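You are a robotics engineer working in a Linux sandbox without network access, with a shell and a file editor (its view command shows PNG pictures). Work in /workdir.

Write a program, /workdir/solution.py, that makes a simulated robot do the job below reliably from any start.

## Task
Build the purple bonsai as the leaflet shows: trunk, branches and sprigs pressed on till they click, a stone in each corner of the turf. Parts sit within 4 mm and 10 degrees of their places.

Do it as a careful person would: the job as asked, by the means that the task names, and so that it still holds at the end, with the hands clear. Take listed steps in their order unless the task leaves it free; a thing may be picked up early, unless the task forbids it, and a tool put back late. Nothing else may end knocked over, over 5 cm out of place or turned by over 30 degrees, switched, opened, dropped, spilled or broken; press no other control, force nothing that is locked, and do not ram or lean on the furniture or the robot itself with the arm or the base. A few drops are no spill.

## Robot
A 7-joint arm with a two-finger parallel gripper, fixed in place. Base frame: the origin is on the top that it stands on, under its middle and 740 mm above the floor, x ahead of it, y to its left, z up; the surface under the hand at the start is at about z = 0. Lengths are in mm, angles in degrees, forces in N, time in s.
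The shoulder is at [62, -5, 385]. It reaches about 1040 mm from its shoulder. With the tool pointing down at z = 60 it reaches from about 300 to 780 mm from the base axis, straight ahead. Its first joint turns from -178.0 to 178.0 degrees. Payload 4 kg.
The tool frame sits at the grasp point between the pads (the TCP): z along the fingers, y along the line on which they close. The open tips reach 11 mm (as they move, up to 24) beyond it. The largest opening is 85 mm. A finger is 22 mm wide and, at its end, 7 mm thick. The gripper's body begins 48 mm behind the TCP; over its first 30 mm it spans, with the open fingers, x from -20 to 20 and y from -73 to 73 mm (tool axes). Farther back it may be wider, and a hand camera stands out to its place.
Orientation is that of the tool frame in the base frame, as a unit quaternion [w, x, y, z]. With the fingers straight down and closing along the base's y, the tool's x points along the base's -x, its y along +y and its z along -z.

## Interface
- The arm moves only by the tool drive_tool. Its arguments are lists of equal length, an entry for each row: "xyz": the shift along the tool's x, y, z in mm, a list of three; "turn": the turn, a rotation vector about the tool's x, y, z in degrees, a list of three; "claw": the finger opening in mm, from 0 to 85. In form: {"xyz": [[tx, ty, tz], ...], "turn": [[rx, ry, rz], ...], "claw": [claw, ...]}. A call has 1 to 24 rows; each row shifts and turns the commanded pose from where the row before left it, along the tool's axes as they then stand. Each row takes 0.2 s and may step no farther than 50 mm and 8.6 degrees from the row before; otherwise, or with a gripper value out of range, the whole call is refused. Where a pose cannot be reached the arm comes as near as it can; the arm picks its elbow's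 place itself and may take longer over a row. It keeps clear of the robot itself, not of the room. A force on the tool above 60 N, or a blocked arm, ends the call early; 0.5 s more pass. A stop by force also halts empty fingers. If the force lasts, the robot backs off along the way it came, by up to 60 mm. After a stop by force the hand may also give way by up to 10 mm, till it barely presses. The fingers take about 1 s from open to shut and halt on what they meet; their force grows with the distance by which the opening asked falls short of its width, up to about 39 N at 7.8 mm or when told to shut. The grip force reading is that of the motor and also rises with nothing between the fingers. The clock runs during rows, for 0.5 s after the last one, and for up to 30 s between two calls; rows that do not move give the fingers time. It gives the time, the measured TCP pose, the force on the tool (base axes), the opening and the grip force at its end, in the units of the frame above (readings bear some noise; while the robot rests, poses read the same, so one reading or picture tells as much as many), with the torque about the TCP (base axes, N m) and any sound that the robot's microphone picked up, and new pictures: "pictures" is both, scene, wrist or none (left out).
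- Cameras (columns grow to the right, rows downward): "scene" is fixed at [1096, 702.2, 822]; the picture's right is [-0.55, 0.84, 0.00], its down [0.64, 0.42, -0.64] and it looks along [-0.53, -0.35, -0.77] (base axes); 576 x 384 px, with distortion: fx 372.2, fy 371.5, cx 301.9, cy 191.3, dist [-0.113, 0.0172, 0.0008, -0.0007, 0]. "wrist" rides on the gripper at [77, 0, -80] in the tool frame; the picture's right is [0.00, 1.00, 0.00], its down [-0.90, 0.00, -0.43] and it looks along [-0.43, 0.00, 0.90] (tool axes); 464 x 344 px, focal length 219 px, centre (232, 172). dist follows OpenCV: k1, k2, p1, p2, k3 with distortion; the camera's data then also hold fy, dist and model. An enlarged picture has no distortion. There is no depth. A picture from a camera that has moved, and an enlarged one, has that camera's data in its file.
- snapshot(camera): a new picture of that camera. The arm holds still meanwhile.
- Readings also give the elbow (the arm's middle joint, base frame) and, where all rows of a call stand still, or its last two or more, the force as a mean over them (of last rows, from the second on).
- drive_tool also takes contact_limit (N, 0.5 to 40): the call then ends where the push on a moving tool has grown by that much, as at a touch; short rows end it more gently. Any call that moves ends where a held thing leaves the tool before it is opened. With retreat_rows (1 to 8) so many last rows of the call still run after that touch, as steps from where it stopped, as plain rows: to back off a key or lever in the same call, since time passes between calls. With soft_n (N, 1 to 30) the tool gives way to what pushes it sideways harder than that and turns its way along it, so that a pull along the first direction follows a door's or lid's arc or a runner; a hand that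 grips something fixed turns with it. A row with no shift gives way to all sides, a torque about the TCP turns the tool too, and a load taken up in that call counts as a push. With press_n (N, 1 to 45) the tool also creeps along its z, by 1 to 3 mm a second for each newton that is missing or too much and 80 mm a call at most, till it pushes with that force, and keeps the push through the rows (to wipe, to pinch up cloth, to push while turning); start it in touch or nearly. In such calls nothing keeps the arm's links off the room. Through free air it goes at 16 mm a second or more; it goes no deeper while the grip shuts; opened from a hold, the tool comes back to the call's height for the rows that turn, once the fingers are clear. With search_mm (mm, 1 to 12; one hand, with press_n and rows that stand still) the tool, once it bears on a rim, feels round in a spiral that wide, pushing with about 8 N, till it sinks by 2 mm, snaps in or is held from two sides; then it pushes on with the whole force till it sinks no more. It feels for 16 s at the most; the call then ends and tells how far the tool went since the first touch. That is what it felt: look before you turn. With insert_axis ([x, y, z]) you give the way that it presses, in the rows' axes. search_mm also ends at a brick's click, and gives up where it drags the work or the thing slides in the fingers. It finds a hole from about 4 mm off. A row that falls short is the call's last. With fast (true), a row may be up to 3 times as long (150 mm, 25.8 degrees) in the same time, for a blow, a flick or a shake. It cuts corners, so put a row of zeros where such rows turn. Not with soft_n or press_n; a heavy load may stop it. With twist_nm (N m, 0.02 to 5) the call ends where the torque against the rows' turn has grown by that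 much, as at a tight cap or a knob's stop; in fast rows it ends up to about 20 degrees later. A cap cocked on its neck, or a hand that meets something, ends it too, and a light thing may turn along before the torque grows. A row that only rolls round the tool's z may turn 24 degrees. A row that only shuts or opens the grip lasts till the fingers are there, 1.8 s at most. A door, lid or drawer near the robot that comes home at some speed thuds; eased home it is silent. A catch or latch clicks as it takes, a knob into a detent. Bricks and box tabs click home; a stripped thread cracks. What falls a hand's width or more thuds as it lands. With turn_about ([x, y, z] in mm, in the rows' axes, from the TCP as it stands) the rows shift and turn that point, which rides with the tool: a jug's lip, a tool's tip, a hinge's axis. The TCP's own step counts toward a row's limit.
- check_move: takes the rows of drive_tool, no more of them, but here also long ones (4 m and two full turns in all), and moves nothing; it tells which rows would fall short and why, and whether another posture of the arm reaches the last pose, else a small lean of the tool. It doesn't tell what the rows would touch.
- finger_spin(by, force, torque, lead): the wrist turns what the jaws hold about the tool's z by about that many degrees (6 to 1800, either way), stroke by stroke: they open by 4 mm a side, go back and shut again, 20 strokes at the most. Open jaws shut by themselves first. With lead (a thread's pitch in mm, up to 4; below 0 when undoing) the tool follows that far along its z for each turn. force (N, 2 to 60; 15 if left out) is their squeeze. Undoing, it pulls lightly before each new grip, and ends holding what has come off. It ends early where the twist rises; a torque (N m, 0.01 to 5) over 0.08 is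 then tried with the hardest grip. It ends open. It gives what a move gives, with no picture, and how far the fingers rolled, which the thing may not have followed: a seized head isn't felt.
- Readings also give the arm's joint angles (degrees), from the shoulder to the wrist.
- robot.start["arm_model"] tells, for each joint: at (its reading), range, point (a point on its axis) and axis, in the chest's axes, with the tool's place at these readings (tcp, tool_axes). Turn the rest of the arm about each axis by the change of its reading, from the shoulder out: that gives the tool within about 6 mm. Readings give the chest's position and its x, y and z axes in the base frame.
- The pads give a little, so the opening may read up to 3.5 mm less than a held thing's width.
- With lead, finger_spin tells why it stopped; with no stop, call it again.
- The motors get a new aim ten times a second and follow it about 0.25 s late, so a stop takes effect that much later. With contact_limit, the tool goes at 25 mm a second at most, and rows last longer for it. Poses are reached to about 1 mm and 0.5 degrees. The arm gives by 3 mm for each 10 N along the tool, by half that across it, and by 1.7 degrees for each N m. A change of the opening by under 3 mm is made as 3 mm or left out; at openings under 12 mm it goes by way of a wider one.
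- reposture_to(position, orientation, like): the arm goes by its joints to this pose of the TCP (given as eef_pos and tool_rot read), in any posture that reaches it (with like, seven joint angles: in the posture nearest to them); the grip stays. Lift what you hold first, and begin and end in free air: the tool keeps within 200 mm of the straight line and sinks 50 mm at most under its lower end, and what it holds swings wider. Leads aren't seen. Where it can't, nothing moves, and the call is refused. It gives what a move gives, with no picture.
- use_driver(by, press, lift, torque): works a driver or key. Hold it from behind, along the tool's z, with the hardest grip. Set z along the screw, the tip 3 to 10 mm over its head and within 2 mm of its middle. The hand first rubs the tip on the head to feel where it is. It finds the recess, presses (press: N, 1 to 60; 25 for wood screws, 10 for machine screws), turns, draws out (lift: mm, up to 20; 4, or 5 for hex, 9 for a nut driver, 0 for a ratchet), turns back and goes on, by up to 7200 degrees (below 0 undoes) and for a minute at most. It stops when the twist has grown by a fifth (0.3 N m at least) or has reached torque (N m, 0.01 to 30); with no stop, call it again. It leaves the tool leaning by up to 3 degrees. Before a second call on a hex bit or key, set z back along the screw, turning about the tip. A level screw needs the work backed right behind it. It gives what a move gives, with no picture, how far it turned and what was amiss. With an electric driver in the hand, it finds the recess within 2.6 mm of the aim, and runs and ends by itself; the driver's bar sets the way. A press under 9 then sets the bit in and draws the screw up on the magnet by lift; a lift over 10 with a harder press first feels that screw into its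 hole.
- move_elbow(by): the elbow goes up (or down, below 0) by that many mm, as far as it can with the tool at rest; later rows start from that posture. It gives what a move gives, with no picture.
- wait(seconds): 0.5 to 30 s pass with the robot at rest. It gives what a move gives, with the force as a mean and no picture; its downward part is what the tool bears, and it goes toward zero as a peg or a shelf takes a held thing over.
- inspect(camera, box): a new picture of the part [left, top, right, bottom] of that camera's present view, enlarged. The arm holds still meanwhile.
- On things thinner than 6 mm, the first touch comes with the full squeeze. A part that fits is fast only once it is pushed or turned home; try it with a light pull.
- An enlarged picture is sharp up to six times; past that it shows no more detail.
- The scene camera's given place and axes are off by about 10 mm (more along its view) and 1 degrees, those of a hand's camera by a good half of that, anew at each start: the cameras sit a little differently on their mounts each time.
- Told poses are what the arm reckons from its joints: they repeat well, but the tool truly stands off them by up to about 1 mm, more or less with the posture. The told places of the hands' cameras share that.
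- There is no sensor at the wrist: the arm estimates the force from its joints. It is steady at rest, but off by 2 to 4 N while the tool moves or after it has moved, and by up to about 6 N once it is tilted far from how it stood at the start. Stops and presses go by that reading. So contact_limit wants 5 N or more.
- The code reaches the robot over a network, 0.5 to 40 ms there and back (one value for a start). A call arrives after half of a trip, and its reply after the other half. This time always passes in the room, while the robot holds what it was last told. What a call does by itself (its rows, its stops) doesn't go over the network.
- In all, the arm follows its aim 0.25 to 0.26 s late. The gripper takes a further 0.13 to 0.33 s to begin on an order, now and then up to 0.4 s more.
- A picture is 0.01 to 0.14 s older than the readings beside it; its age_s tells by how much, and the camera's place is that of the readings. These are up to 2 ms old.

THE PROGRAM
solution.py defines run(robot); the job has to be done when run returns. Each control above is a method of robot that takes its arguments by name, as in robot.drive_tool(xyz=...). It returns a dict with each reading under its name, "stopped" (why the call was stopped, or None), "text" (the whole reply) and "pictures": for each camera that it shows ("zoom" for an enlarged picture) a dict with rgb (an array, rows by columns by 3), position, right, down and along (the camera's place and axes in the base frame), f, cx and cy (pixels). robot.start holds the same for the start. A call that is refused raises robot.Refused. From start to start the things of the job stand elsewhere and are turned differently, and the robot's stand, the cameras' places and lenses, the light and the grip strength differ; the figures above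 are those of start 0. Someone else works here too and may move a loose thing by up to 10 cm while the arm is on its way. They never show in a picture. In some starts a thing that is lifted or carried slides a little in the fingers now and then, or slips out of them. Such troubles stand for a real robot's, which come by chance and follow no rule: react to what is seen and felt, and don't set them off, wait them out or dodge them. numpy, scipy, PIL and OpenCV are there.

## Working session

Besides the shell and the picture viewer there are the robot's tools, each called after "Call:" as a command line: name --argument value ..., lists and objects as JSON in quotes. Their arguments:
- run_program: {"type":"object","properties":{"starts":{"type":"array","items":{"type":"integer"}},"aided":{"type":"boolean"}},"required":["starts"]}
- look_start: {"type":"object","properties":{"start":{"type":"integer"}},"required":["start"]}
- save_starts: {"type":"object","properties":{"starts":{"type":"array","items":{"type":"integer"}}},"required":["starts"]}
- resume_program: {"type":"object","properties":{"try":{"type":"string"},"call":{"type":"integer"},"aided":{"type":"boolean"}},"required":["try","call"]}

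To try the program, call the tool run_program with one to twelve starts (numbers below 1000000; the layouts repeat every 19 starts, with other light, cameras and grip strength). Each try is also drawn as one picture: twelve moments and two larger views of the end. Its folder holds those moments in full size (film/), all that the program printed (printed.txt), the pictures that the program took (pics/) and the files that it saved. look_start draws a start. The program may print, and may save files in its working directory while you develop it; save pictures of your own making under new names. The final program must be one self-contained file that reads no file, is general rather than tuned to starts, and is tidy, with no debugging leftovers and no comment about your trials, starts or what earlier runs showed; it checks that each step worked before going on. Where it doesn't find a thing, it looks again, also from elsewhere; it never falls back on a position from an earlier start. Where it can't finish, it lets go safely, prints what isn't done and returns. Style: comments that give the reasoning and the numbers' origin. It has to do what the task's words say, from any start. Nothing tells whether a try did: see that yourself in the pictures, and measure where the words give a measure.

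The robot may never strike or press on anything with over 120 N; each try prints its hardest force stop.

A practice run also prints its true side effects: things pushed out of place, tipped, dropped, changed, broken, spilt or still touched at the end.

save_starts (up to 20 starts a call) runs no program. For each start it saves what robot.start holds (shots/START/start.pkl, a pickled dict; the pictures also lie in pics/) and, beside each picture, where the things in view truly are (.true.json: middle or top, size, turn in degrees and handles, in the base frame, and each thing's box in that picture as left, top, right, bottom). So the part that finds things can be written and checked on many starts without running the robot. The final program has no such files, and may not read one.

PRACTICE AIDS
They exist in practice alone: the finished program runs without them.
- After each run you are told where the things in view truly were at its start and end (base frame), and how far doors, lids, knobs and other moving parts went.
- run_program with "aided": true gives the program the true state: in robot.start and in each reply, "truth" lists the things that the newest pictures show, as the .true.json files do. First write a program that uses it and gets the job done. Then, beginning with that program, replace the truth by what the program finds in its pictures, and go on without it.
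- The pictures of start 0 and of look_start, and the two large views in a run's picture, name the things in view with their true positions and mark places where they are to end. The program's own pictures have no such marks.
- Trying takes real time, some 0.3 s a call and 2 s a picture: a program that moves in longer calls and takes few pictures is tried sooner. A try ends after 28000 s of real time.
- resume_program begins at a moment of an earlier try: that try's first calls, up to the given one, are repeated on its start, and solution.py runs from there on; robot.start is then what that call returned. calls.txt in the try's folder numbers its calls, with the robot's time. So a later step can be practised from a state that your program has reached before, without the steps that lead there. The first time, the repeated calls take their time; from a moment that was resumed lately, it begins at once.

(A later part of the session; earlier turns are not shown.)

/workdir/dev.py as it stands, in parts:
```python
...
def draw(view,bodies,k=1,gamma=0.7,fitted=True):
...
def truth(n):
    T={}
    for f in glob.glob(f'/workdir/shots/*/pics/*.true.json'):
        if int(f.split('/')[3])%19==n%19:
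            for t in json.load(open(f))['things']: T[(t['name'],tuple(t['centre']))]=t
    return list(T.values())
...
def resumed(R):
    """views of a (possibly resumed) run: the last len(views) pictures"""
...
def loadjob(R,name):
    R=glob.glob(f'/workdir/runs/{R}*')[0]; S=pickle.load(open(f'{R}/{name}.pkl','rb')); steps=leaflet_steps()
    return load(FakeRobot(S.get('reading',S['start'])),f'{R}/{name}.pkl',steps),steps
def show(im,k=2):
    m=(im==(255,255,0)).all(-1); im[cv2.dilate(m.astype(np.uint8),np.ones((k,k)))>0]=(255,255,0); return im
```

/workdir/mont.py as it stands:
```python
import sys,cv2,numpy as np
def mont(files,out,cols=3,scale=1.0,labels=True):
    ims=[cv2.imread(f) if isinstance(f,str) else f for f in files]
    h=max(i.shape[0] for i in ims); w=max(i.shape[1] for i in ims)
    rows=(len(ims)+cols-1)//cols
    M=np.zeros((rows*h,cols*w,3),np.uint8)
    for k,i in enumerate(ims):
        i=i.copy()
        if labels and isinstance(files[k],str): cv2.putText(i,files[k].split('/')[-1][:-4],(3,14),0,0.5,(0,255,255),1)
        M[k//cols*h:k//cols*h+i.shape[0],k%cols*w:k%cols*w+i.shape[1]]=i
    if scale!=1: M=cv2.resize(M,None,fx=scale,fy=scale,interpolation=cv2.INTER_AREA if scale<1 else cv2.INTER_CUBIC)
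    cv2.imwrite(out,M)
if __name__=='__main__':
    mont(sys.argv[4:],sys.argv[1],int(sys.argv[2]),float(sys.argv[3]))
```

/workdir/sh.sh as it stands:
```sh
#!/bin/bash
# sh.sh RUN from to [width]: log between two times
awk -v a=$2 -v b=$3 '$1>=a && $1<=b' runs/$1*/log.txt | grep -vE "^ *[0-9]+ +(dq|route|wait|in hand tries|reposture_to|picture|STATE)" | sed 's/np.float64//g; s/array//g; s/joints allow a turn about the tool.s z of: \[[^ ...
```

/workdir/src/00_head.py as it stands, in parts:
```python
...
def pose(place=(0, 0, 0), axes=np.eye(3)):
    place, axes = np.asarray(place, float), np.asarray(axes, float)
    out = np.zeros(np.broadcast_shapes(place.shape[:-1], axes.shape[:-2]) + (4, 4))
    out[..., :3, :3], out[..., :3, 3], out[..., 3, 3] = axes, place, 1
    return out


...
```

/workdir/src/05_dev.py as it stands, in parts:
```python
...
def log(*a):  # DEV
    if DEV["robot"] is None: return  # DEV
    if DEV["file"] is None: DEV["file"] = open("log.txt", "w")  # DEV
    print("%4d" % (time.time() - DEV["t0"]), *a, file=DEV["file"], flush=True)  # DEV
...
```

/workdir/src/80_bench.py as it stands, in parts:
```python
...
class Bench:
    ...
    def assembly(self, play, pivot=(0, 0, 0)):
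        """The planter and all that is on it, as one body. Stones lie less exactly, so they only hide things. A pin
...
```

```bash
cd /workdir && (./sh.sh 032_start35 1290 1760 150; echo ...; ./sh.sh 032_start35 2360 2440 150) | grep -v "truth\|drive_tool {} \|drive_tool {'press_n\|ranks\|located\|sharpened\|stock"
```

```text
1292 drive_tool {'contact_limit': 25} -> t1314 [217.8, 339.0, 91.6] F[-0.3, 0.1, 0.4] w32.3 
1293 in hand [-0.2 -1.3  0.9] [38.7 -1.3 22.8] match 1.00 45
1294 watch [-1.  1.  0.] 0.6 match 0.26 725
1295 follow planter [(([515.9, 240.7,   0.6]), (0.4309133489461358)), (([514.7, 242. ,  -0. ]), (0.430622009569378))]
1313 follow planter [(([519.9, 240.6,   1.2]), (0.49676491732566497)), (([519.9, 240.5,   0.5]), (0.43292240754169686))]
1313 bring [0.9 1.1 1.4 1.9] 11 0.0
1322 in hand [-0.1 -0.1  0.2] [-0.1 -0.3  0. ] match 0.93 46
1324 line up: held [-0.1 -0.   0.2] [-0.1  0.  -0.1] match 0.86 [72  1] target [-7.9  1.5 -0.5] match 0.82 [62 35] pic 161
1329 drive_tool {'contact_limit': 6} -> t1342 [507.4, 260.2, 294.0] F[-1.2, -0.4, 1.4] w32.3  | stopped in row 9: the force on the tool changed by as 
1329 touch at [-0.5  0.4  9.1] aimed [ 0.  0. -0.]
1331 pushed to [-0.6  0.7  9.2]
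1335 pressed 9 0.9 [0. 0. 0.]
1337 pressed 13 0.7 [-0.1 -0.2  0. ]
1340 pressed 17 0.7 [-0.2 -0.3  0. ]
1342 pressed 22 0.6 [-0.4 -0.5  0. ]
1345 pressed 28 0.5 [-0.8 -0.7  0. ]
1354 pin shows [(-1.0), (-1.0)]
1358 presses [1.2 1.2 1.2 1.2] 82
1367 drive_tool {'contact_limit': 10} -> t1371 [532.1, 253.0, 320.3] F[0.8, -1.6, 1.7] w0.0 
1368 pressed 8 0.4 [0. 0. 0.]
1369 pressed 14 -20.5 [0.1 0.2 0. ]
1383 check [-0.3 -0.2  0.2] [ 0.  -0.  -0.1] match 0.00 0.51 base [-0.2 -0.2 -0.3]
1390 check [-0.5 -0.5  0.4] [ 0.  -0.  -0.1] match 0.04 0.47 base [-0.4 -0.4 -0.4]
1397 check [-0.8 -0.4  0.5] [ 0. -0. -0.] match 0.05 0.47 base [-0.7 -0.2 -0.6]
1397 TROUBLE the sprig 1 on the trunk is not in its place
1427 pick 0 seat 720 both 0 best inf
1429 detour 5.8 23 93
1433 grip 0 cost 5.8 width 45.0 z in part [-0.1 -1.  -0.2] at [ 8.2 16.6 48.3] z [-0.  -0.6 -0.8]
1438 drive_tool {'contact_limit': 7} -> t1460 [538.9, 281.0, 100.4] F[2.1, 1.9, 3.0] w60.1 
1447 TROUBLE the fingers did not get round the sprig
1458 pick 0 seat 720 both 0 best inf
1458 TROUBLE the sprig is out of reach
1467 pick 0 seat 720 both 0 best inf
1467 detour 6.0 6 24
1474 grip 0 cost 6.0 width 48.0 z in part [-0.3 -0.9 -0.4] at [ 8.8 14.2 46.3] z [ 0.3 -0.6 -0.7]
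1477 drive_tool {'contact_limit': 7} -> t1511 [532.7, 286.1, 91.7] F[-1.0, 0.4, 3.0] w62.5 
1483 drive_tool {'contact_limit': 25} -> t1516 [552.7, 286.6, 126.6] F[-1.9, -1.1, 1.4] w35.2 
1485 in hand [1.6 6.2 4.2] [-33.6 158.4 -76.6] match 0.77 26
1485 bring [3.3 3.3 3.7 4.2] 7 False
1495 drive_tool {'contact_limit': 6} -> t1528 [890.5, 11.7, 37.5] F[1.1, 0.0, 4.6] w34.8 
1496 laid down at [ 0.9  1.  -2. ] [934.8   5.5  21.5] [-1.  0.  0.] tilt 90
1510 pick 32 seat 720 both 24 best 2.6
1515 grip 209 cost 2.6 width 42.0 z in part [-0.2 -0.8 -0.5] at [ 4.2 15.9 52.5] z [ 0.5  0.2 -0.8]
1518 drive_tool {'contact_limit': 7} -> t1562 [396.3, 382.7, 36.3] F[0.1, -1.7, 1.5] w56.3 
1524 drive_tool {'contact_limit': 25} -> t1568 [396.8, 383.1, 76.1] F[1.2, -0.4, -1.2] w31.2 
1525 in hand [ 2.3 -0.1  1.1] [90.4  0.3 53.3] match 1.00 45
1526 watch [-0.9  0.5  0. ] 0.1 match 0.24 738
1527 follow planter [(([516.7, 241.4,   1.2]), (0.45098039215686275)), (([515.6, 242.8,  -0. ]), (0.4156479217603912))]
1542    REFUSED hop [ 84.5  19.9  53.5 119.2 -27.7  45.9 -40.4] [ 91.4  13.   74.7 130.6 -52.8  36.5 -21.6]
1542    REFUSED hop [ 84.5  19.9  53.5 119.2 -27.7  45.9 -40.4] [ 87.9  16.4  64.1 124.9 -40.3  41.2 -31. ]
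1543    REFUSED hop [ 83.9  17.5  55.8 121.9 -32.8  43.  -36.9] [ 87.9  16.4  64.1 124.9 -40.3  41.2 -31. ]
1543 TROUBLE reposture_to was refused: it found no way there; nothing moved
1547 drive_tool {'contact_limit': 15} -> t1588 [332.0, 264.5, 301.5] F[-0.6, -2.3, -1.0] w31.2 
1547 bring [40.9 41.2 41.2 41.8] 90 False
1574 drive_tool {'contact_limit': 6} -> t1610 [392.3, 72.2, 38.6] F[1.6, 0.6, 2.9] w31.2  | stopped in row 15: the force on the tool changed by as muc
1575 laid down at [ 0.4 -0.1  0.9] [420.3  25.1  21.5] [-0.5  0.9  0. ] tilt 90
1587 pick 6 seat 720 both 6 best 1.7
1592 grip 207 cost 1.7 width 42.0 z in part [-0.6 -0.6 -0.5] at [11.6 11.6 52.5] z [ 0.2 -0.5 -0.8]
1596 drive_tool {'contact_limit': 7} -> t1644 [206.4, 228.3, 50.2] F[0.1, 0.5, 1.8] w56.1 
1601 drive_tool {'contact_limit': 25} -> t1649 [206.5, 229.1, 90.4] F[0.2, 0.3, 1.1] w32.3 
1603 in hand [-0.2 -1.6  0.7] [116.7  -0.9  68.3] match 1.00 45
1604 watch [-1.9 -0.3 -0. ] 0.2 match 0.36 746
1604 bring [0.6 1.1 1.2 1.9] 11 0.0
1615 in hand [-0.2  0.1  0.5] [-0.2 -0.7  0.3] match 1.00 45
1618 line up: held [ 0.2 -0.  -0.5] [0.1 0.8 0.1] match 0.86 [74  0] target [-4.9  0.4 -0.2] match 0.79 [63 33] pic 193
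1624 drive_tool {'contact_limit': 6} -> t1668 [507.7, 259.2, 282.3] F[0.6, 0.6, 2.9] w32.3  | stopped in row 13: the force on the tool changed by as m
1624 touch at [-0.6  0.  -1.7] aimed [ 0.  0. -0.]
1628 pressed 9 3.4 [0. 0. 0.]
1629 pressed 13 3.3 [-0.3  0.1  0. ]
1631 pressed 17 3.2 [-0.6  0.1  0. ]
1632 pressed 22 3.1 [-1.1 -0.1  0. ]
1634 pressed 28 2.7 [-1.7 -0.4  0. ]
1641 pin shows [(-1.0), (-0.6336962805093316)]
1644 presses [1.4 1.4 1.5 1.5] 22
1653 drive_tool {'contact_limit': 10} -> t1700 [529.4, 253.7, 320.4] F[0.2, 0.5, 0.9] w0.0 
1654 pressed 8 1.5 [0. 0. 0.]
1655 pressed 14 -19.0 [-0.1 -0.1  0. ]
1668 check [ 2.4 -0.8  0.2] [ 0.  -0.   0.1] match 0.00 0.39 base [ 2.4 -0.8 -0.2]
1673 check [ 2.1 -0.6  0.3] [0. 0. 0.] match 0.28 0.37 base [ 2.1 -0.6 -0.3]
1680 check [ 2.  -0.7  0.3] [ 0.  0. -0.] match 0.28 0.33 base [ 1.9 -0.6 -0.3]
1680 TROUBLE the sprig 1 on the trunk does not click
1680 presses [1. 1. 1. 1.] 77
1684 drive_tool {'contact_limit': 10} -> t1745 [527.5, 254.3, 320.7] F[-0.6, 0.8, 3.5] w0.0 
1685 pressed 8 4.2 [0. 0. 0.]
1686 pressed 14 -20.2 [ 0.  -0.1  0. ]
1700 check [ 2.9 -0.8  0.2] [ 0. -0.  0.] match 0.00 0.49 base [ 2.9 -0.8 -0.3]
1707 check [ 2.1 -0.9  0.5] [ 0.  -0.   0.1] match 0.00 0.42 base [ 2.1 -0.8 -0.5]
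1715 check [ 1.9 -0.9  0.4] [0.  0.  0.1] match 0.12 0.43 base [ 1.9 -0.7 -0.5]
1715 TROUBLE the sprig 1 on the trunk is not in its place
1715 ===== sprig 1 on the long branch
1754 TROUBLE the sprig is not where it was
...
2360 pin shows [(-1.0), (0.25798305440709396)]
2364 in hand [ 0.3  0.9 -2.2] [-11.5  -1.7  -0.2] match 0.76 41
2367 line up: held [-0.3 -0.6  0.7] [ 0.  -0.8 -0.5] match 0.40 [16  1] target [ 2.6  0.1 -0.9] match 0.80 [45 55] pic 281
2373 drive_tool {'contact_limit': 6} -> t2418 [390.9, 248.4, 232.2] F[0.0, -2.6, 3.6] w32.8  | stopped in row 13: the force on the tool changed by as 
2373 touch at [-0.3  0.4 -2.1] aimed [0. 0. 0.]
2376 pressed 9 3.3 [0. 0. 0.]
2378 pressed 13 3.3 [-0.3  0.1  0. ]
2380 pressed 17 3.1 [-0.5  0.3  0. ]
2383 pressed 22 3.0 [-0.8  0.5  0. ]
2385 pressed 28 2.8 [-1.3  0.7  0. ]
2393 pin shows [(-1.0), (0.13584401209113717)]
2397 presses [1.2 1.2 1.2 1.2] 77
2406 drive_tool {'contact_limit': 10} -> t2445 [397.0, 239.9, 276.6] F[-2.1, 0.5, 2.0] w0.0 
2407 pressed 8 2.8 [0. 0. 0.]
2408 pressed 14 -16.7 [0.1 0.1 0. ]
2420 check [ 0.8 -0.7 -0.1] [-0.   0.  -0.3] match 0.09 0.18 base [ 0.7 -0.1  0.1]
2420 follow planter [(([518.2, 241. ,   1.2]), (0.18722943722943722))]
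2429 check [ 0.8 -0.5  0.1] [ 0.   0.  -0.1] match 0.08 0.16 base [ 0.6 -0.3  0.1]
2429 follow planter [(([518.6, 240.4,   1.2]), (0.18553008595988538)), (([523.3, 238.3,  -0.3]), (0.2763448784082535))]
2438 check [ 0.4 -1.2 -0.2] [ 0.   0.  -0.2] match 0.12 0.19 base [ 0.3 -0.7  0.3]
2439 follow planter [(([517.8, 240.3,   1.3]), (0.19893742621015348)), (([528.3, 244.2,  -0. ]), (0.10726408689748812))]
2439 TROUBLE the sprig 1 on the short branch is not in its place
```

```bash
cd /workdir && python tmp/lu.py 032_start35 161 193 281; grep -E "picture (157|159|160|163|164|195|196|283|284) " runs/032_start35/log.txt | tr '\n' ';'; grep -E "watch \[| check \[" runs/032_start35/log.txt | cut -c1-120 | awk '$1<1300'
```

```text
161 32.3 [-0.4  -0.04  0.85] [72  2] [62 37] los [ 0.94 -0.28 -0.2 ] [-0.56 -0.35 -0.75]
193 32.3 [ 0.11 -0.01 -0.29] [73  0] [63 34] los [ 0.94 -0.27 -0.2 ] [-0.57 -0.35 -0.75]
281 32.8 [-0.79 -0.46  0.53] [13  1] [45 53] los [ 0.81 -0.54  0.22] [-0.63 -0.33 -0.71]
1295 picture 157 watch f626;1312 picture 159 watch f347;1322 picture 160 held f479;1354 picture 163 sits f818;1354 picture 164 sits f2195;1640 picture 195 sits f794;1641 picture 196 sits f2195;2393 picture 283 sits f643;2393 picture 284 sits f2177; 188 watch [-0.2 -0.  -0. ] 0.0 match 0.64 137
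 210 check [-0.4 -0.4 -0.2] [ 0.   0.1 -1.9] match 0.81 0.74 base [-1.4  0.6  0.2]
 230 watch [-0.2 -0.  -0. ] 0.0 match 0.63 138
 248 check [-0.8  0.5 -0.2] [ 0.   0.  -3.4] match 0.89 0.69 base [-0.6  1.8 -0.1]
 271 watch [-0.2 -0.  -0. ] 0.0 match 0.63 138
 292 check [-1.5 -0.7  0.1] [ 0.   0.  -2.4] match 0.72 0.74 base [-1.9 -1.  -0.2]
 315 watch [-0.3  0.2  0. ] 0.0 match 0.70 50
 342 check [ 1.4  0.7 -0.3] [-0.1  0.   4.6] match 0.60 0.63 base [ 0.9 -1.1  0.1]
 371 watch [-0.2 -0.1 -0. ] 0.0 match 0.63 138
 421 check [-0.4  1.2 -0.5] [ 0.4 -0.5 -0.6] match 0.44 0.69 base [-0.3  1.2  0. ]
 506 watch [-0.3 -0.1 -0. ] 0.0 match 0.33 314
 572 check [ 0.  -0.  -0.7] [0.7 0.1 0.4] match 0.42 0.36 base [-0.8  1.1 -0. ]
 707 watch [ 0.4 -0.1  0. ] 0.1 match 0.27 467
 853 check [ 1.6 -0.7 -1.2] [-0.4  1.2  0.8] match 0.56 0.50 base [ 2.3 -0.6  0.1]
 878 watch [-1.1  0.8  0. ] 0.2 match 0.28 596
 976 check [ 0.5  0.4 -0.8] [-0.2 -0.4  0.1] match 0.49 0.54 base [ 1.6  1.1 -0. ]
1009 watch [-0.7  0.7  0. ] 0.3 match 0.24 789
1122 watch [-1.   0.7 -0. ] 0.4 match 0.28 773
1190 watch [-0.7  1.   0. ] 0.3 match 0.25 737
1294 watch [-1.  1.  0.] 0.6 match 0.26 725
```

View /workdir/tmp/a.png

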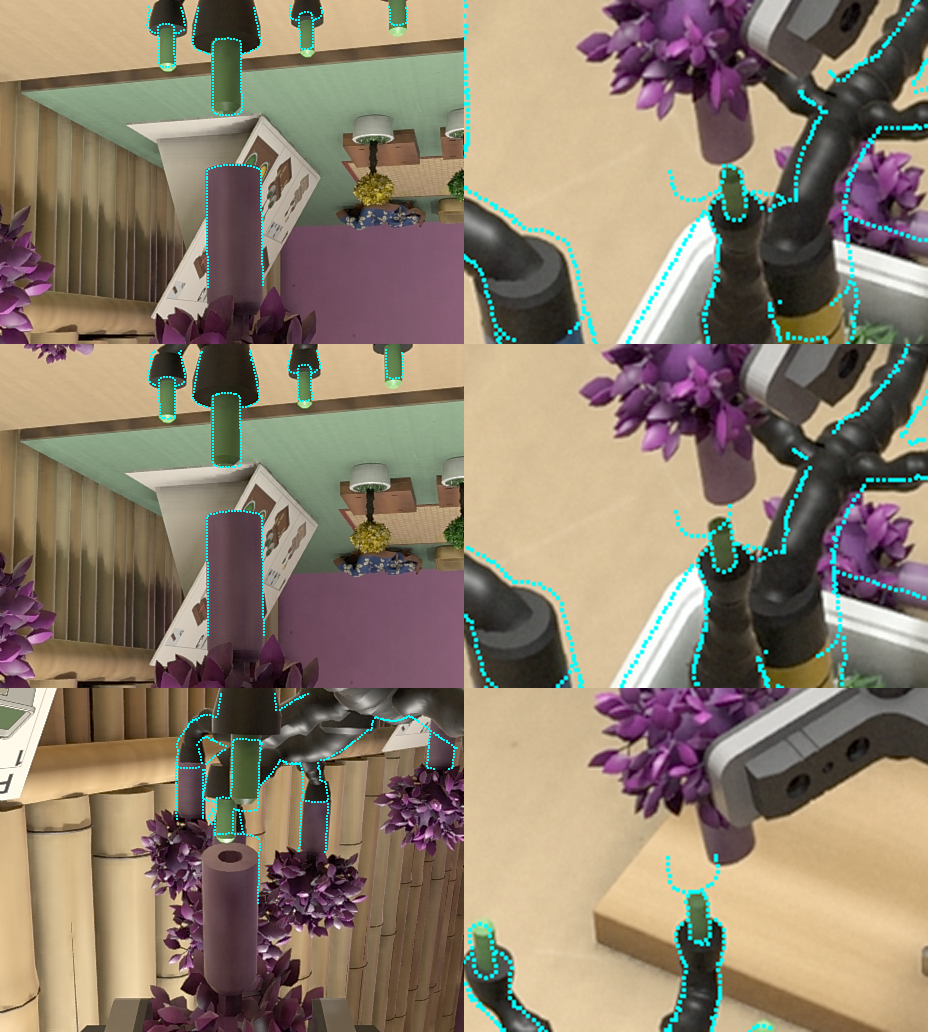

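```bash
cd /workdir && cat > tmp/st.py <<'E'
import re,glob,sys
for f in sorted(glob.glob('runs/03[0-9]_*/log.txt')):
    if len(sys.argv)>1 and not any(a in f for a in sys.argv[1:]): continue
    L=open(f).read().splitlines(); step=''; cur=None; out=[]
    for l in L:
        if '=====' in l: step=l.split('=====')[1].strip()
        if 'sprig' not in step: continue
        if 'line up:' in l:
            g=re.findall(r'\[([^\]]*)\]',l); cur=['p'+l.split()[-1]+' h'+','.join(g[2].split())+' t'+','.join(g[4].split())]; out.append(cur)
        if cur is None: continue
        if 'touch at' in l: cur.append('T%.0f'%float(re.findall(r'\[([^\]]*)\]',l)[0].split()[2]))
        if 'pushed to' in l: cur.append('>%.0f'%float(re.findall(r'\[([^\]]*)\]',l)[0].split()[2]))
        if ' pressed ' in l:
            if cur[-1].startswith('F'): cur.pop()
            cur.append('F'+l.split()[2])
        if 'heard' in l and 'snap' in l or 'heard' in l and 'click' in l: cur.append('CLICK')
        if ' presses ' in l: cur.append('ABOVE')
        if 'TROUBLE' in l: cur.append('X')
    print(f.split('/')[1],' | '.join(' '.join(c) for c in out).replace(' | ','\n     '))
E
python tmp/st.py | sed 's/F[0-9]* CLICK F/CLICK/' | cut -c1-120
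```

```text
030_start0 p123 h63,19 t84,36 T1 CLICK F9
     p134 h64,5 t48,33 T12 >12 T12 >12 T10 >9 T11 >11 T10 >11 T12 >12 T9 >8
     p137 h71,5 t47,32 CLICK T0
     p145 h40,18 t77,49 T10 >10 T10 >10 T12 >12 T12 >12 T9 >7 T11 >11 T12 >12
     p148 h43,0 t69,48 T-1 F28
     p153 h48,3 t74,50 T12 >11 T11 >11 T-0 F28 X
     p164 h36,20 t79,48 T1 CLICK17
     p172 h74,10 t68,54 T10 >9 T1 CLICK13
     p180 h65,7 t83,44 T11 >9 T10 >10 T13 >13 T11 >12 T13 >13 T12 >12 T13 >13
     p183 h70,0 t82,31 CLICK T1
     p191 h32,3 t77,43 T12 >12 T3 CLICK17
     p203 h55,14 t3,25 T1 CLICK17
     p211 h5,18 t41,52 CLICK T0
     p219 h77,11 t24,33 T2 CLICK17 X X
030_start1 p136 h66,6 t69,54 T9 >2 CLICK17
     p144 h66,2 t52,19 T12 >11 CLICK T1
     p152 h0,12 t66,22 T11 >8 T12 >11 T13 >13 T11 >11 T11 >11 T14 >14 T13 >13
     p155 h0,12 t64,20 T11 >12 T14 >14 T11 >11 T13 >13 T11 >9 T14 >14 T13 >13
     p158 h19,2 t69,27 T11 >11 T11 >11 T10 >5 F9 X
     p169 h0,13 t69,23 T5 >3 CLICK F9 X
     p183 h51,12 t60,32 CLICK T1
     p191 h74,3 t88,16 T10 >10 T11 >10 T11 >11 T11 >10 T11 >10 T9 >9 T-1 F28
     p196 h74,4 t95,17 T11 >10 T10 >8 T10 >10 T10 >10 T10 >10 T8 >3 CLICK F9
     p204 h31,2 t64,30 T13 >13 T11 >10 T13 >13 T13 >13 T13 >13 CLICK T1
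     p212 h39,0 t0,4 T10 >3 F9 ABOVE CLICK14
     p222 h71,9 t85,48 CLICK T-0
     p236 h72,7 t42,35 T2 CLICK13
     p244 h22,15 t0,0 T4 >3 CLICK13
030_start2 p126 h49,15 t72,29 T9 >5 F9 ABOVE CLICK14
     p136 h68,0 t47,0 T12 >12 T11 >10 T12 >12 T12 >12 T12 >12 T2 CLICK13
     p144 h24,0 t60,0 T10 >10 T10 >2 CLICK F9
     p152 h52,0 t68,0 T1 CLICK F9
     p160 h62,0 t41,0 T14 >14 T15 >15 T5 >4 CLICK13
     p168 h60,10 t100,46 T10 >5 F9 ABOVE CLICK14
     p182 h58,13 t0,37 T16 >16 T16 >16 T16 >16 T16 >16 T16 >16 T4 >4 F28
     p187 h44,8 t0,35 T17 >16 T16 >16 T16 >16 T16 >16 T16 >16 T16 >16 T16 >16
     p190 h38,9 t0,35 T16 >16 T17 >16 T16 >16 T16 >16 T16 >16 T16 >11 T16 >9 X
     p199 h59,13 t0,34 T16 >16 T16 >16 T16 >16 T16 >16 T16 >16 T16 >7 T10 >5 F28
     p204 h52,9 t0,38 T16 >16 T16 >16 T16 >16 T16 >16 T16 >16 T4 >4 F28
     p209 h52,9 t1,39 T16 >16 T16 >16 T16 >16 T16 >16 T16 >16 T4 >4 F28 X
     p220 h59,15 t0,38 T16 >16 T16 >16 T16 >16 T16 >16 T16 >16 T15 >11 T16 >16
     p223 h58,13 t0,38 T16 >16 T16 >16 T16 >16 T16 >16 T16 >16 T4 >4 F28
     p228 h43,9 t0,37 T16 >16 T16 >16 T16 >16 T16 >16 T16 >16 T16 >16 T16 >16 X
     p237 h58,16 t0,37 T16 >16 T16 >16 T16 >16 T16 >15 T16 >16 T15 >15 T16 >16
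     p240 h56,9 t0,35 T16 >16 T16 >16 T16 >16 T16 >16 T16 >16 T16 >16 T16 >16
     p243 h55,13 t0,37 T16 >16 T16 >16 T16 >16 T16 >16 T16 >16 T16 >16 T16 >16 X
030_start5 p120 h69,15 t51,52 T10 >3 CLICK F9
     p128 h0,11 t0,43 CLICK T0
     p136 h23,10 t54,47 T10 >6 F9 ABOVE CLICK14
     p146 h71,1 t66,56 T3 CLICK13
     p154 h61,13 t97,49 T9 >1 CLICK13
     p162 h26,13 t4,31 T10 >3 CLICK13
     p174 h49,13 t60,21 CLICK T-1
     p182 h35,8 t33,67 T2 CLICK F9
     p190 h69,13 t83,37 CLICK T1 X X
     p211 h64,17 t60,48 CLICK T0
031_start26 
031_start27 
031_start30 
031_start32 
031_start33 
031_start34 
032_start22 
032_start28 p135 h75,19 t82,43 T9 >1 CLICK F9
     p146 h23,3 t88,22 T-6 T-7 T-2 T-6 T-3 T-8 T-6 T-7 T-4 T-5
     p149 h29,7 t85,24 T2 F28
     p154 h31,7 t76,23 T2 F22 X
     p166 h45,5 t80,23 T-5 T7 >6 T6 >6 T7 >6 T6 >6 T7 >6 T7 >6 T6 >6 T6 >6 T6 >6
     p169 h60,5 t62,23 T7 >-4 T-2 T-1 CLICK F9
     p179 h61,16 t81,8 T9 >0 CLICK F9
     p187 h28,0 t58,26 T11 >11 T9 >9 T11 >11 T-0 CLICK F9
     p197 h47,20 t74,37 T3 CLICK F9
     p205 h74,15 t61,10 T0 CLICK F9
     p217 h62,18 t74,22 T0 CLICK13
     p229 h73,3 t57,15 T11 >11 T11 >11 T9 >8 T10 >10 CLICK T-2
     p239 h43,0 t62,25 CLICK T1 X
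     p258 h53,0 t66,5 T8 CLICK >-2
032_start29 p143 h75,9 t50,28 T9 >3 CLICK F9
     p151 h63,9 t36,23 T2 CLICK13
     p160 h52,0 t68,44 T-2 F28 ABOVE F14 X X X X X X
032_start31 p132 h54,19 t38,44 T-1 CLICK13
     p140 h66,14 t69,30 T10 >4 >-0 CLICK13
     p148 h48,19 t68,51 T9 >8 T9 >2 CLICK13
     p156 h67,17 t68,49 T10 >5 >1 CLICK13
     p164 h64,15 t85,35 T0 CLICK13
     p172 h49,10 t48,38 T4 >4 F28 ABOVE CLICK14
     p182 h53,13 t10,15 T10 >-0 CLICK F9
     p190 h78,19 t70,50 T2 CLICK13
     p198 h76,17 t25,33 T2 CLICK13
     p210 h71,7 t64,6 T2 CLICK17
032_start35 p124 h64,1 t93,11 T8 >8 T8 >8 T8 >8 T9 >8 T6 >-3 CLICK F9
     p137 h65,7 t89,10 T11 >10 >3 CLICK F9
     p148 h61,2 t70,43 T10 >9 T10 >10 T10 >9 T-2 CLICK F9
     p161 h72,1 t62,35 T9 >9 F28 ABOVE F14 X X X X
     p193 h74,0 t63,33 T-2 F28 ABOVE F14 X ABOVE F14 X X
     p231 h74,1 t20,10 T10 >10 T10 >10 T10 >10 T10 >10 T10 >10 T10 >9 T10 >3 >-2 T7 >-1 CLICK F9
     p245 h17,4 t63,29 T10 >10 T10 >10 T10 >10 T11 >10 T10 >10 T9 >4 >-1 CLICK F9
     p259 h72,2 t92,23 T11 >10 T11 >10 CLICK T-1
     p269 h22,1 t41,52 T11 >11 T11 >10 T11 >11 T-1 F28
     p276 h13,1 t36,55 T-2 F28
     p281 h16,1 t45,55 T-2 F28 ABOVE F14 X
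032_start36 p130 h67,9 t82,49 T10 >7 CLICK >-1
     p138 h64,16 t92,46 T10 >1 CLICK F9
     p146 h62,8 t62,40 T10 >8 >-1 CLICK F9
     p154 h64,12 t81,46 T9 >-0 CLICK F9
     p162 h56,5 t115,51 T9 >0 CLICK13
     p170 h53,10 t13,46 T9 >-0 CLICK F9
     p182 h56,14 t50,48 T10 >-0 CLICK13
     p190 h41,10 t84,60 T3 CLICK13
     p198 h60,7 t53,41 CLICK T0
     p206 h67,12 t48,45 T2 CLICK F9
```

```bash
cd /workdir && cat src/60_arm.py; grep -n "def calibrate_scene" -A22 src/70_find.py
```

```text
# ---------------------------------------------------------------- driving the arm

class Arm:
    """The robot's controls, with what has to be remembered between calls."""

    def __init__(self, robot):
        self.robot, self.reading = robot, robot.start
        self.kin = Kinematics(robot.start)
        self.aim = self.tool  # rows count from the commanded pose, not from the measured one
        self.claw = 85.0
        self.mount = NOMINAL_MOUNT
        self.scene = View(robot.start["pictures"]["scene"], robot_body(self.kin, self.joints, self.opening), self.tool)
        self.wrist = robot.start["pictures"]["wrist"]
        self.settled, self.scene_is_calibrated = True, False
        self.clicks = 0  # how many snaps the microphone has heard

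    @property
    def tool(self):
        w, x, y, z = self.reading["tool_rot"]
        return pose(self.reading["eef_pos"], Rotation.from_quat([x, y, z, w]).as_matrix())

    @property
    def joints(self):
        return np.array(self.reading["joint angles"], float)

    @property
    def opening(self):
        return float(self.reading["grip_width"])

    @property
    def force(self):
        return np.array(self.reading["ft_force"], float)

    def call(self, control, **arguments):
        try:
            self.reading = getattr(self.robot, control)(**arguments)
        except self.robot.Refused as refusal:
            raise Trouble(f"{control} was refused: {refusal}") from None
        self.settled = False
        DEV["cpu"] = time.process_time()  # DEV
        self.listen(self.reading)
        log(control, {k: v for k, v in arguments.items() if k not in ("xyz", "turn", "claw", "like", "orientation", "position")}, "->", brief(self.reading))  # DEV
        return self.reading["stopped"]

    def listen(self, reply):
        heard = [line for line in reply["text"].splitlines() if line.startswith("heard")]
        self.clicks += sum(line.count("snap") + line.count("click") for line in heard)

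    def drive(self, poses, **options):
        """Rows through these poses. Returns why the call was stopped, or None."""
        steps = inv(np.array([self.aim, *poses[:-1]])) @ np.array(poses)
        stopped = self.call("drive_tool", xyz=steps[:, :3, 3].tolist(), turn=rotvec(steps[:, :3, :3]).tolist(),
                            claw=[self.claw] * len(poses), **options)
        self.aim = self.tool if stopped or "press_n" in options or gap(self.tool, poses[-1])[0] > 6 else poses[-1]
        return stopped

    def line(self, target, step=25.0, **options):
        """Straight to a pose, ending with a still row in which the arm catches up."""
        distance, angle = gap(self.aim, target)
        count = int(np.clip(np.ceil(max(distance / step, angle / 6)), 1, 23))
        return self.drive([between(self.aim, target, k / count) for k in range(1, count + 1)] + [target], **options)

    def glide(self, target, step=25.0):
        """A straight move that should meet nothing."""
        stopped = self.line(target, step)
        if stopped or gap(self.tool, target)[0] > 6:
            raise Trouble(f"a straight move fell short ({stopped})")
        self.settled = True

    def push(self, force, aside=0.0):
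        """Pushes straight down."""
        self.drive([shifted(self.aim, aside)] * 4, press_n=force, insert_axis=(-self.aim[2, :3]).tolist())

    def press(self, forces, clicks, floor):
        """Presses harder and harder till a new click is heard, or till the tool is so low that the fingers must be
        sliding, and takes the load off again. The arm gives 1.5 to 3 mm for each 10 N, and not straight: a third of
        a push goes sideways and would cock the part, so it makes way for that."""
        before, given = self.force, np.zeros(3)
        for force in forces:
            if self.clicks == clicks and self.tool[2, 3] > floor:
                aside = 0.13 * (self.force - before) * [1, 1, 0]
                self.push(force, aside)
                given += aside
                log("pressed", force, "%.1f" % (self.tool[2, 3] - floor), given)  # DEV
        for share in (0.6, 0.4, 0, 0):
            if self.force[2] > 6:
                self.drive([shifted(self.aim, 0.17 * self.force[2] * UP - share * given)] * 2)

    def grip(self, opening):
        opening = float(np.clip(opening, 0, 85))
        if opening != self.claw:
            self.claw = opening
            self.drive([self.aim])

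    def rest(self):
        if not self.settled:
            self.call("wait", seconds=0.5)
            self.settled = True

    def follow(self, route):
        """Goes through postures in short hops. On a long one the robot may choose a way of its own, which takes no
        account of the room."""
        for goal in route:
            start = self.joints
            hops = int(max(np.abs(goal - start) @ JOINT_WEIGHT / 70, np.abs(goal - start).max() / 45)) + 1
            for share in np.arange(1, hops + 1) / hops:
                self.hop(start + share * (goal - start))

    def hop(self, q, splits=2):
        target = self.kin.forward(q)
        x, y, z, w = Rotation.from_matrix(target[:3, :3]).as_quat().tolist()
        t0, q0 = self.reading["t"] + time.process_time() - DEV.get("cpu", 0), self.joints  # DEV
        try:
            stopped = self.call("reposture_to", position=target[:3, 3].tolist(), orientation=[w, x, y, z], like=q.tolist())
        except Trouble:
            log("   REFUSED hop", q0, q)  # DEV
            if splits == 0:
                raise
            self.hop((self.joints + q) / 2, splits - 1)
            return self.hop(q, splits - 1)
        log("   dq", (self.joints - q).round(), "dt %.1f" % (self.reading["t"] - t0), q0.round(), q.round())  # DEV
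        self.aim = target
        if stopped or gap(self.tool, target)[0] > 10:
            self.aim = self.tool
            raise Trouble(f"the arm was stopped on its way ({stopped or 'it met something'})")

    def camera(self):
        """The hand camera as it stands, without a new picture."""
        return View(self.wrist, hand_body(self.opening), self.tool, self.mount)

    def look(self, at=None, radius=None, camera="wrist"):
        """A new picture: the whole view, or enlarged to show a ball of this radius round a point."""
        self.rest()
        whole = self.camera() if camera == "wrist" else self.scene
        if at is None or not whole.shows(at):
            reply = self.robot.snapshot(camera=camera)
        else:
            middle, depth = whole.project(at)
            share = np.clip(2 * radius * whole.focal[1] / depth / whole.size[1], 1 / 6, 1)
            corner = np.clip(middle - share * whole.size / 2, 0, (1 - share) * whole.size)
            reply = self.robot.inspect(camera=camera, box=[*corner.tolist(), *(corner + share * whole.size).tolist()])
        self.listen(reply)
        self.reading = dict(self.reading, t=reply.get("t", self.reading["t"])); DEV["cpu"] = time.process_time()  # DEV
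        picture = reply["pictures"].get("zoom") or reply["pictures"][camera]
        DEV["truth"] = reply.get("truth")  # DEV
        if camera == "wrist":
            view = View(picture, hand_body(self.opening), self.tool, self.mount)
        else:
            view = View(picture, robot_body(self.kin, self.joints, self.opening), self.tool)
            view.pose = self.scene.pose
        keep(view, picture, self)  # DEV
        return view


94:def calibrate_scene(view, planter):
95-    """The scene camera's true pose: first by the planter's coarse place in its picture, then by its outline."""
96-    seen = climb(planter @ pose(around(np.zeros(3), 60, 15)), lambda T: probe_score(T, PLANTER_PROBES, [view]),
97-                 np.array([10, 10, 0, 0, 0, 2]))[0][0]
98-    view.pose, view.play = shifted(view.pose, (planter - seen)[:3, 3]), SCENE_DOUBT
99-    body = Body(PLANTER.shape, planter)
100-    fit([body], [view], (12, 8, 5, 3, 2, 1.2, 0.8))
101-    log("scene match", body.match)  # DEV
102-    return view.fitted if body.match > 0.4 else None
103-
104-
```

```bash
cd /workdir && grep -A1 "line up:" runs/032_start35/log.txt | grep -v "^--" | cut -c1-175 | sed 's/line up: //' | tail -30; python - <<'E'
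from dev import *
print([ (t['name'],t['centre'],t['yaw']) for t in truth(16) if 'planter' in t['name']])
E
grep -E "scene match|planter \[" runs/032_start35/log.txt | head -3; ls tmp/*.py | tr '\n' ' '
```

```text
 390 held [ 0.8 -0.3 -0.2] [0.2 0.5 0.3] match 0.50 [263  36] target [ 0.  -0.1 -0. ] match 0.00 [0 0] pic 64
 390    truth [530.0, 223.0, 175.0] 179.0 1 err [-1.3 -0.6  5.2] az 179 tilt 1
 524 held [-0.3 -0.3 -0.3] [ 0.6 -0.2 -0.5] match 0.56 [216  31] target [1.6 0.6 0.5] match 0.19 [7 1] pic 79
 524    truth [615.0, 237.0, 182.0] 179.0 0 err [ 4.1 -0.3  2.8] az -1 tilt 0
 753 held [-0.5 -0.   0.3] [-0.6 -0.4  0.1] match 0.53 [126  76] target [ 3.5 -1.1  0.7] match 0.35 [115  20] pic 96
 753    truth [447.0, 240.0, 203.0] -179.0 2 err [1.6 1.  0.5] az 179 tilt 1
 919 held [-0.2 -0.   0.1] [-0.2 -0.  -0.2] match 0.47 [67 13] target [0.4 2.6 0.9] match 0.49 [96 57] pic 110
 919    truth [533.0, 163.0, 222.0] 179.0 3 err [-1.7  1.   3.3] az -91 tilt 1
1047 held [-1.   0.1  2.3] [ 1.8 -2.5  0.8] match 0.83 [64  1] target [-1.5 -1.9  0. ] match 0.55 [93 11] pic 124
1047    truth [530.0, 124.0, 261.0] 145.0 1 err [ 1.2  1.1 -2.6] az 42 tilt 2
1150 held [-0.2  0.1  0.3] [-0.3 -0.4 -0.1] match 0.92 [65  7] target [-2.3  1.5 -0.4] match 0.67 [89 10] pic 137
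1150    truth [564.0, 171.0, 276.0] 87.0 2 err [ 0.1 -1.2 -1.9] az -1 tilt 0
1231 held [ 0.2 -0.4  0.3] [-0.2 -0.7  0.2] match 0.80 [61  2] target [-4.6  2.8  1. ] match 0.80 [70 43] pic 148
1231    truth [503.0, 166.0, 279.0] 76.0 1 err [-0.7 -0.4 -0.8] az -16 tilt 0
1324 held [-0.1 -0.   0.2] [-0.1  0.  -0.1] match 0.86 [72  1] target [-7.9  1.5 -0.5] match 0.82 [62 35] pic 161
1324    truth [532.0, 253.0, 282.0] 84.0 2 err [ 0.4 -0.7 -1.9] az -16 tilt 0
1618 held [ 0.2 -0.  -0.5] [0.1 0.8 0.1] match 0.86 [74  0] target [-4.9  0.4 -0.2] match 0.79 [63 33] pic 193
1618    truth [529.0, 254.0, 282.0] 87.0 2 err [-0.3 -0.6 -1.3] az -16 tilt 1
1876 held [-0.1  0.  -0.3] [0.2 0.3 0.4] match 0.95 [74  1] target [ 3.4 -0.6 -0.2] match 0.20 [20 10] pic 231
1876    truth [666.0, 240.0, 222.0] 40.0 3 err [ 0.9  2.9 -2.5] az 90 tilt 2
2042 held [-0.2  0.1 -2.3] [0.  2.8 0.2] match 0.91 [17  4] target [0.4 0.7 1. ] match 0.71 [63 29] pic 245
2042    truth [672.0, 241.0, 201.0] 43.0 0 err [-48.9  35.9  30.8] az -29 tilt 3
2193 held [ 1.5 -0.1 -2.3] [-0.3  3.3  0.3] match 0.97 [72  2] target [2.7 2.1 0.3] match 0.67 [92 23] pic 259
2193    truth [620.0, 210.0, 239.0] 29.0 1 err [-1.5 -0.8 -0.5] az -59 tilt 2
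2278 held [ 0.6 -0.2 -0. ] [ 0.   0.1 -0.1] match 0.62 [22  1] target [ 3.5 -0.8 -1. ] match 0.75 [41 52] pic 269
2278    truth [398.0, 241.0, 238.0] -8.0 1 err [-0.2 -1.2 -1.9] az -29 tilt 1
2334 held [-0.2 -0.4  1.2] [-0.1 -1.8 -0.5] match 0.50 [13  1] target [ 3.8 -1.7 -1.3] match 0.68 [36 55] pic 276
2334    truth [397.0, 241.0, 236.0] 0.0 5 err [ 1.1 -1.7 -3.9] az -29 tilt 2
2367 held [-0.3 -0.6  0.7] [ 0.  -0.8 -0.5] match 0.40 [16  1] target [ 2.6  0.1 -0.9] match 0.80 [45 55] pic 281
2367    truth [400.0, 240.0, 236.0] -12.0 8 err [-1.7 -1.  -3.4] az -29 tilt 1
[('tree planter', [520.0, 240.0, 41.0], 180.0)]
  37 planter [519.8 240.    0.7] 179.46760918943687 match 0.6786004882017901 [-11.8  11.7] mount [ 84.6  -0.5 -84.9]
  53 scene match 0.6335403726708074
 708 follow planter [(array([515.8, 240.4,   0.7]), np.float64(0.3574144486692015)), (array([514.2, 242.3,   0. ]), np.float64(0.34615384615384615))]
tmp/40_staves.py tmp/72_old.py tmp/ba.py tmp/c1.py tmp/c2.py tmp/e1.py tmp/e2.py tmp/ed.py tmp/f1.py tmp/f2.py tmp/f3.py tmp/f4.py tmp/fun.py tmp/g1.py tmp/hops.py tmp/le.py tmp/le2.py tmp/le3.py tmp/le4.py tmp/le5.py tmp/lib.py tmp/lt.py tmp/lu.py tmp/lw.py tmp/lx.py tmp/m1.py tmp/parts.py tmp/r1.py tmp/r2.py tmp/st.py tmp/stock.py tmp/t1.py tmp/t10.py tmp/t11.py tmp/t12.py tmp/t13.py tmp/t14.py tmp/t15.py tmp/t16.py tmp/t17.py tmp/t18.py tmp/t19.py tmp/t2.py tmp/t20.py tmp/t21.py tmp/t22.py tmp/t23.py tmp/t24.py tmp/t25.py tmp/t26.py tmp/t3.py tmp/t4.py tmp/t5.py tmp/t6.py tmp/t7.py tmp/t8.py tmp/t9.py tmp/u1.py tmp/u2.py tmp/u3.py tmp/u4.py tmp/v1.py tmp/v2.py tmp/w1.py tmp/w2.py tmp/w3.py tmp/w4.py tmp/w5.py tmp/w6.py tmp/warp.py tmp/x1.py tmp/x2.py tmp/x3.py tmp/z1.py 
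```

```bash
cd /workdir && ./sh.sh 032_start35 700 735 200 | grep -v drive; grep -E "picture .* (watch|after)" runs/032_start35/log.txt | awk '$1>400 && $1<1010' | tr '\n' ';'; cat > tmp/c3.py <<'E'
from dev import *
run=sys.argv[1]; V=resumed(run); job,steps=loadjob(run,sys.argv[2]); print(job.planter.pose[:3,3])
if len(sys.argv)>3 and ',' in sys.argv[-1]: job.planter.pose[:2,3]=eval(sys.argv.pop())
ims=[]
for k in map(int,sys.argv[3:]):
    b=job.assembly(None); ims.append(cv2.resize(show(draw(V[k],[b],1)),(620,460)))
cv2.imwrite('tmp/a.png',np.vstack([np.hstack(ims[i:i+2]) for i in range(0,len(ims),2)]))
E
```

```text
 706 in hand [ 2.8 -4.9 -3. ] [-1.2  1.7 -4.2] match 0.56 198
 706    truth [784.0, 4.0, 61.0] 105.0 53 err [ 1.4 -1.2  0.2] az 104 tilt 51
 707 watch [ 0.4 -0.1  0. ] 0.1 match 0.27 467
 708 follow planter [(([515.8, 240.4,   0.7]), (0.3574144486692015)), (([514.2, 242.3,   0. ]), (0.34615384615384615))]
 731 follow planter [(([519.3, 239.9,   0.7]), (0.4441747572815534)), (([519.1, 239.7,   0.1]), (0.45376078914919854))]
 731 bring [0.7] 0 False
 413 picture 67 after f280; 421 picture 68 after f279; 506 picture 77 watch f1137; 566 picture 81 after f343; 572 picture 82 after f343; 707 picture 91 watch f1137; 708 picture 92 watch f626; 718 picture 93 watch f346; 730 picture 94 watch f347; 848 picture 99 after f364; 853 picture 100 after f365; 877 picture 105 watch f1139; 878 picture 106 watch f627; 887 picture 107 watch f346; 900 picture 108 watch f346; 970 picture 112 after f379; 976 picture 113 after f377;1009 picture 119 watch f1137;
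```

```bash
cd /workdir && python tmp/c3.py 032_start35 done7 105 119 112 113 520,240
```

```text
[519.32 239.72   0.53]
```

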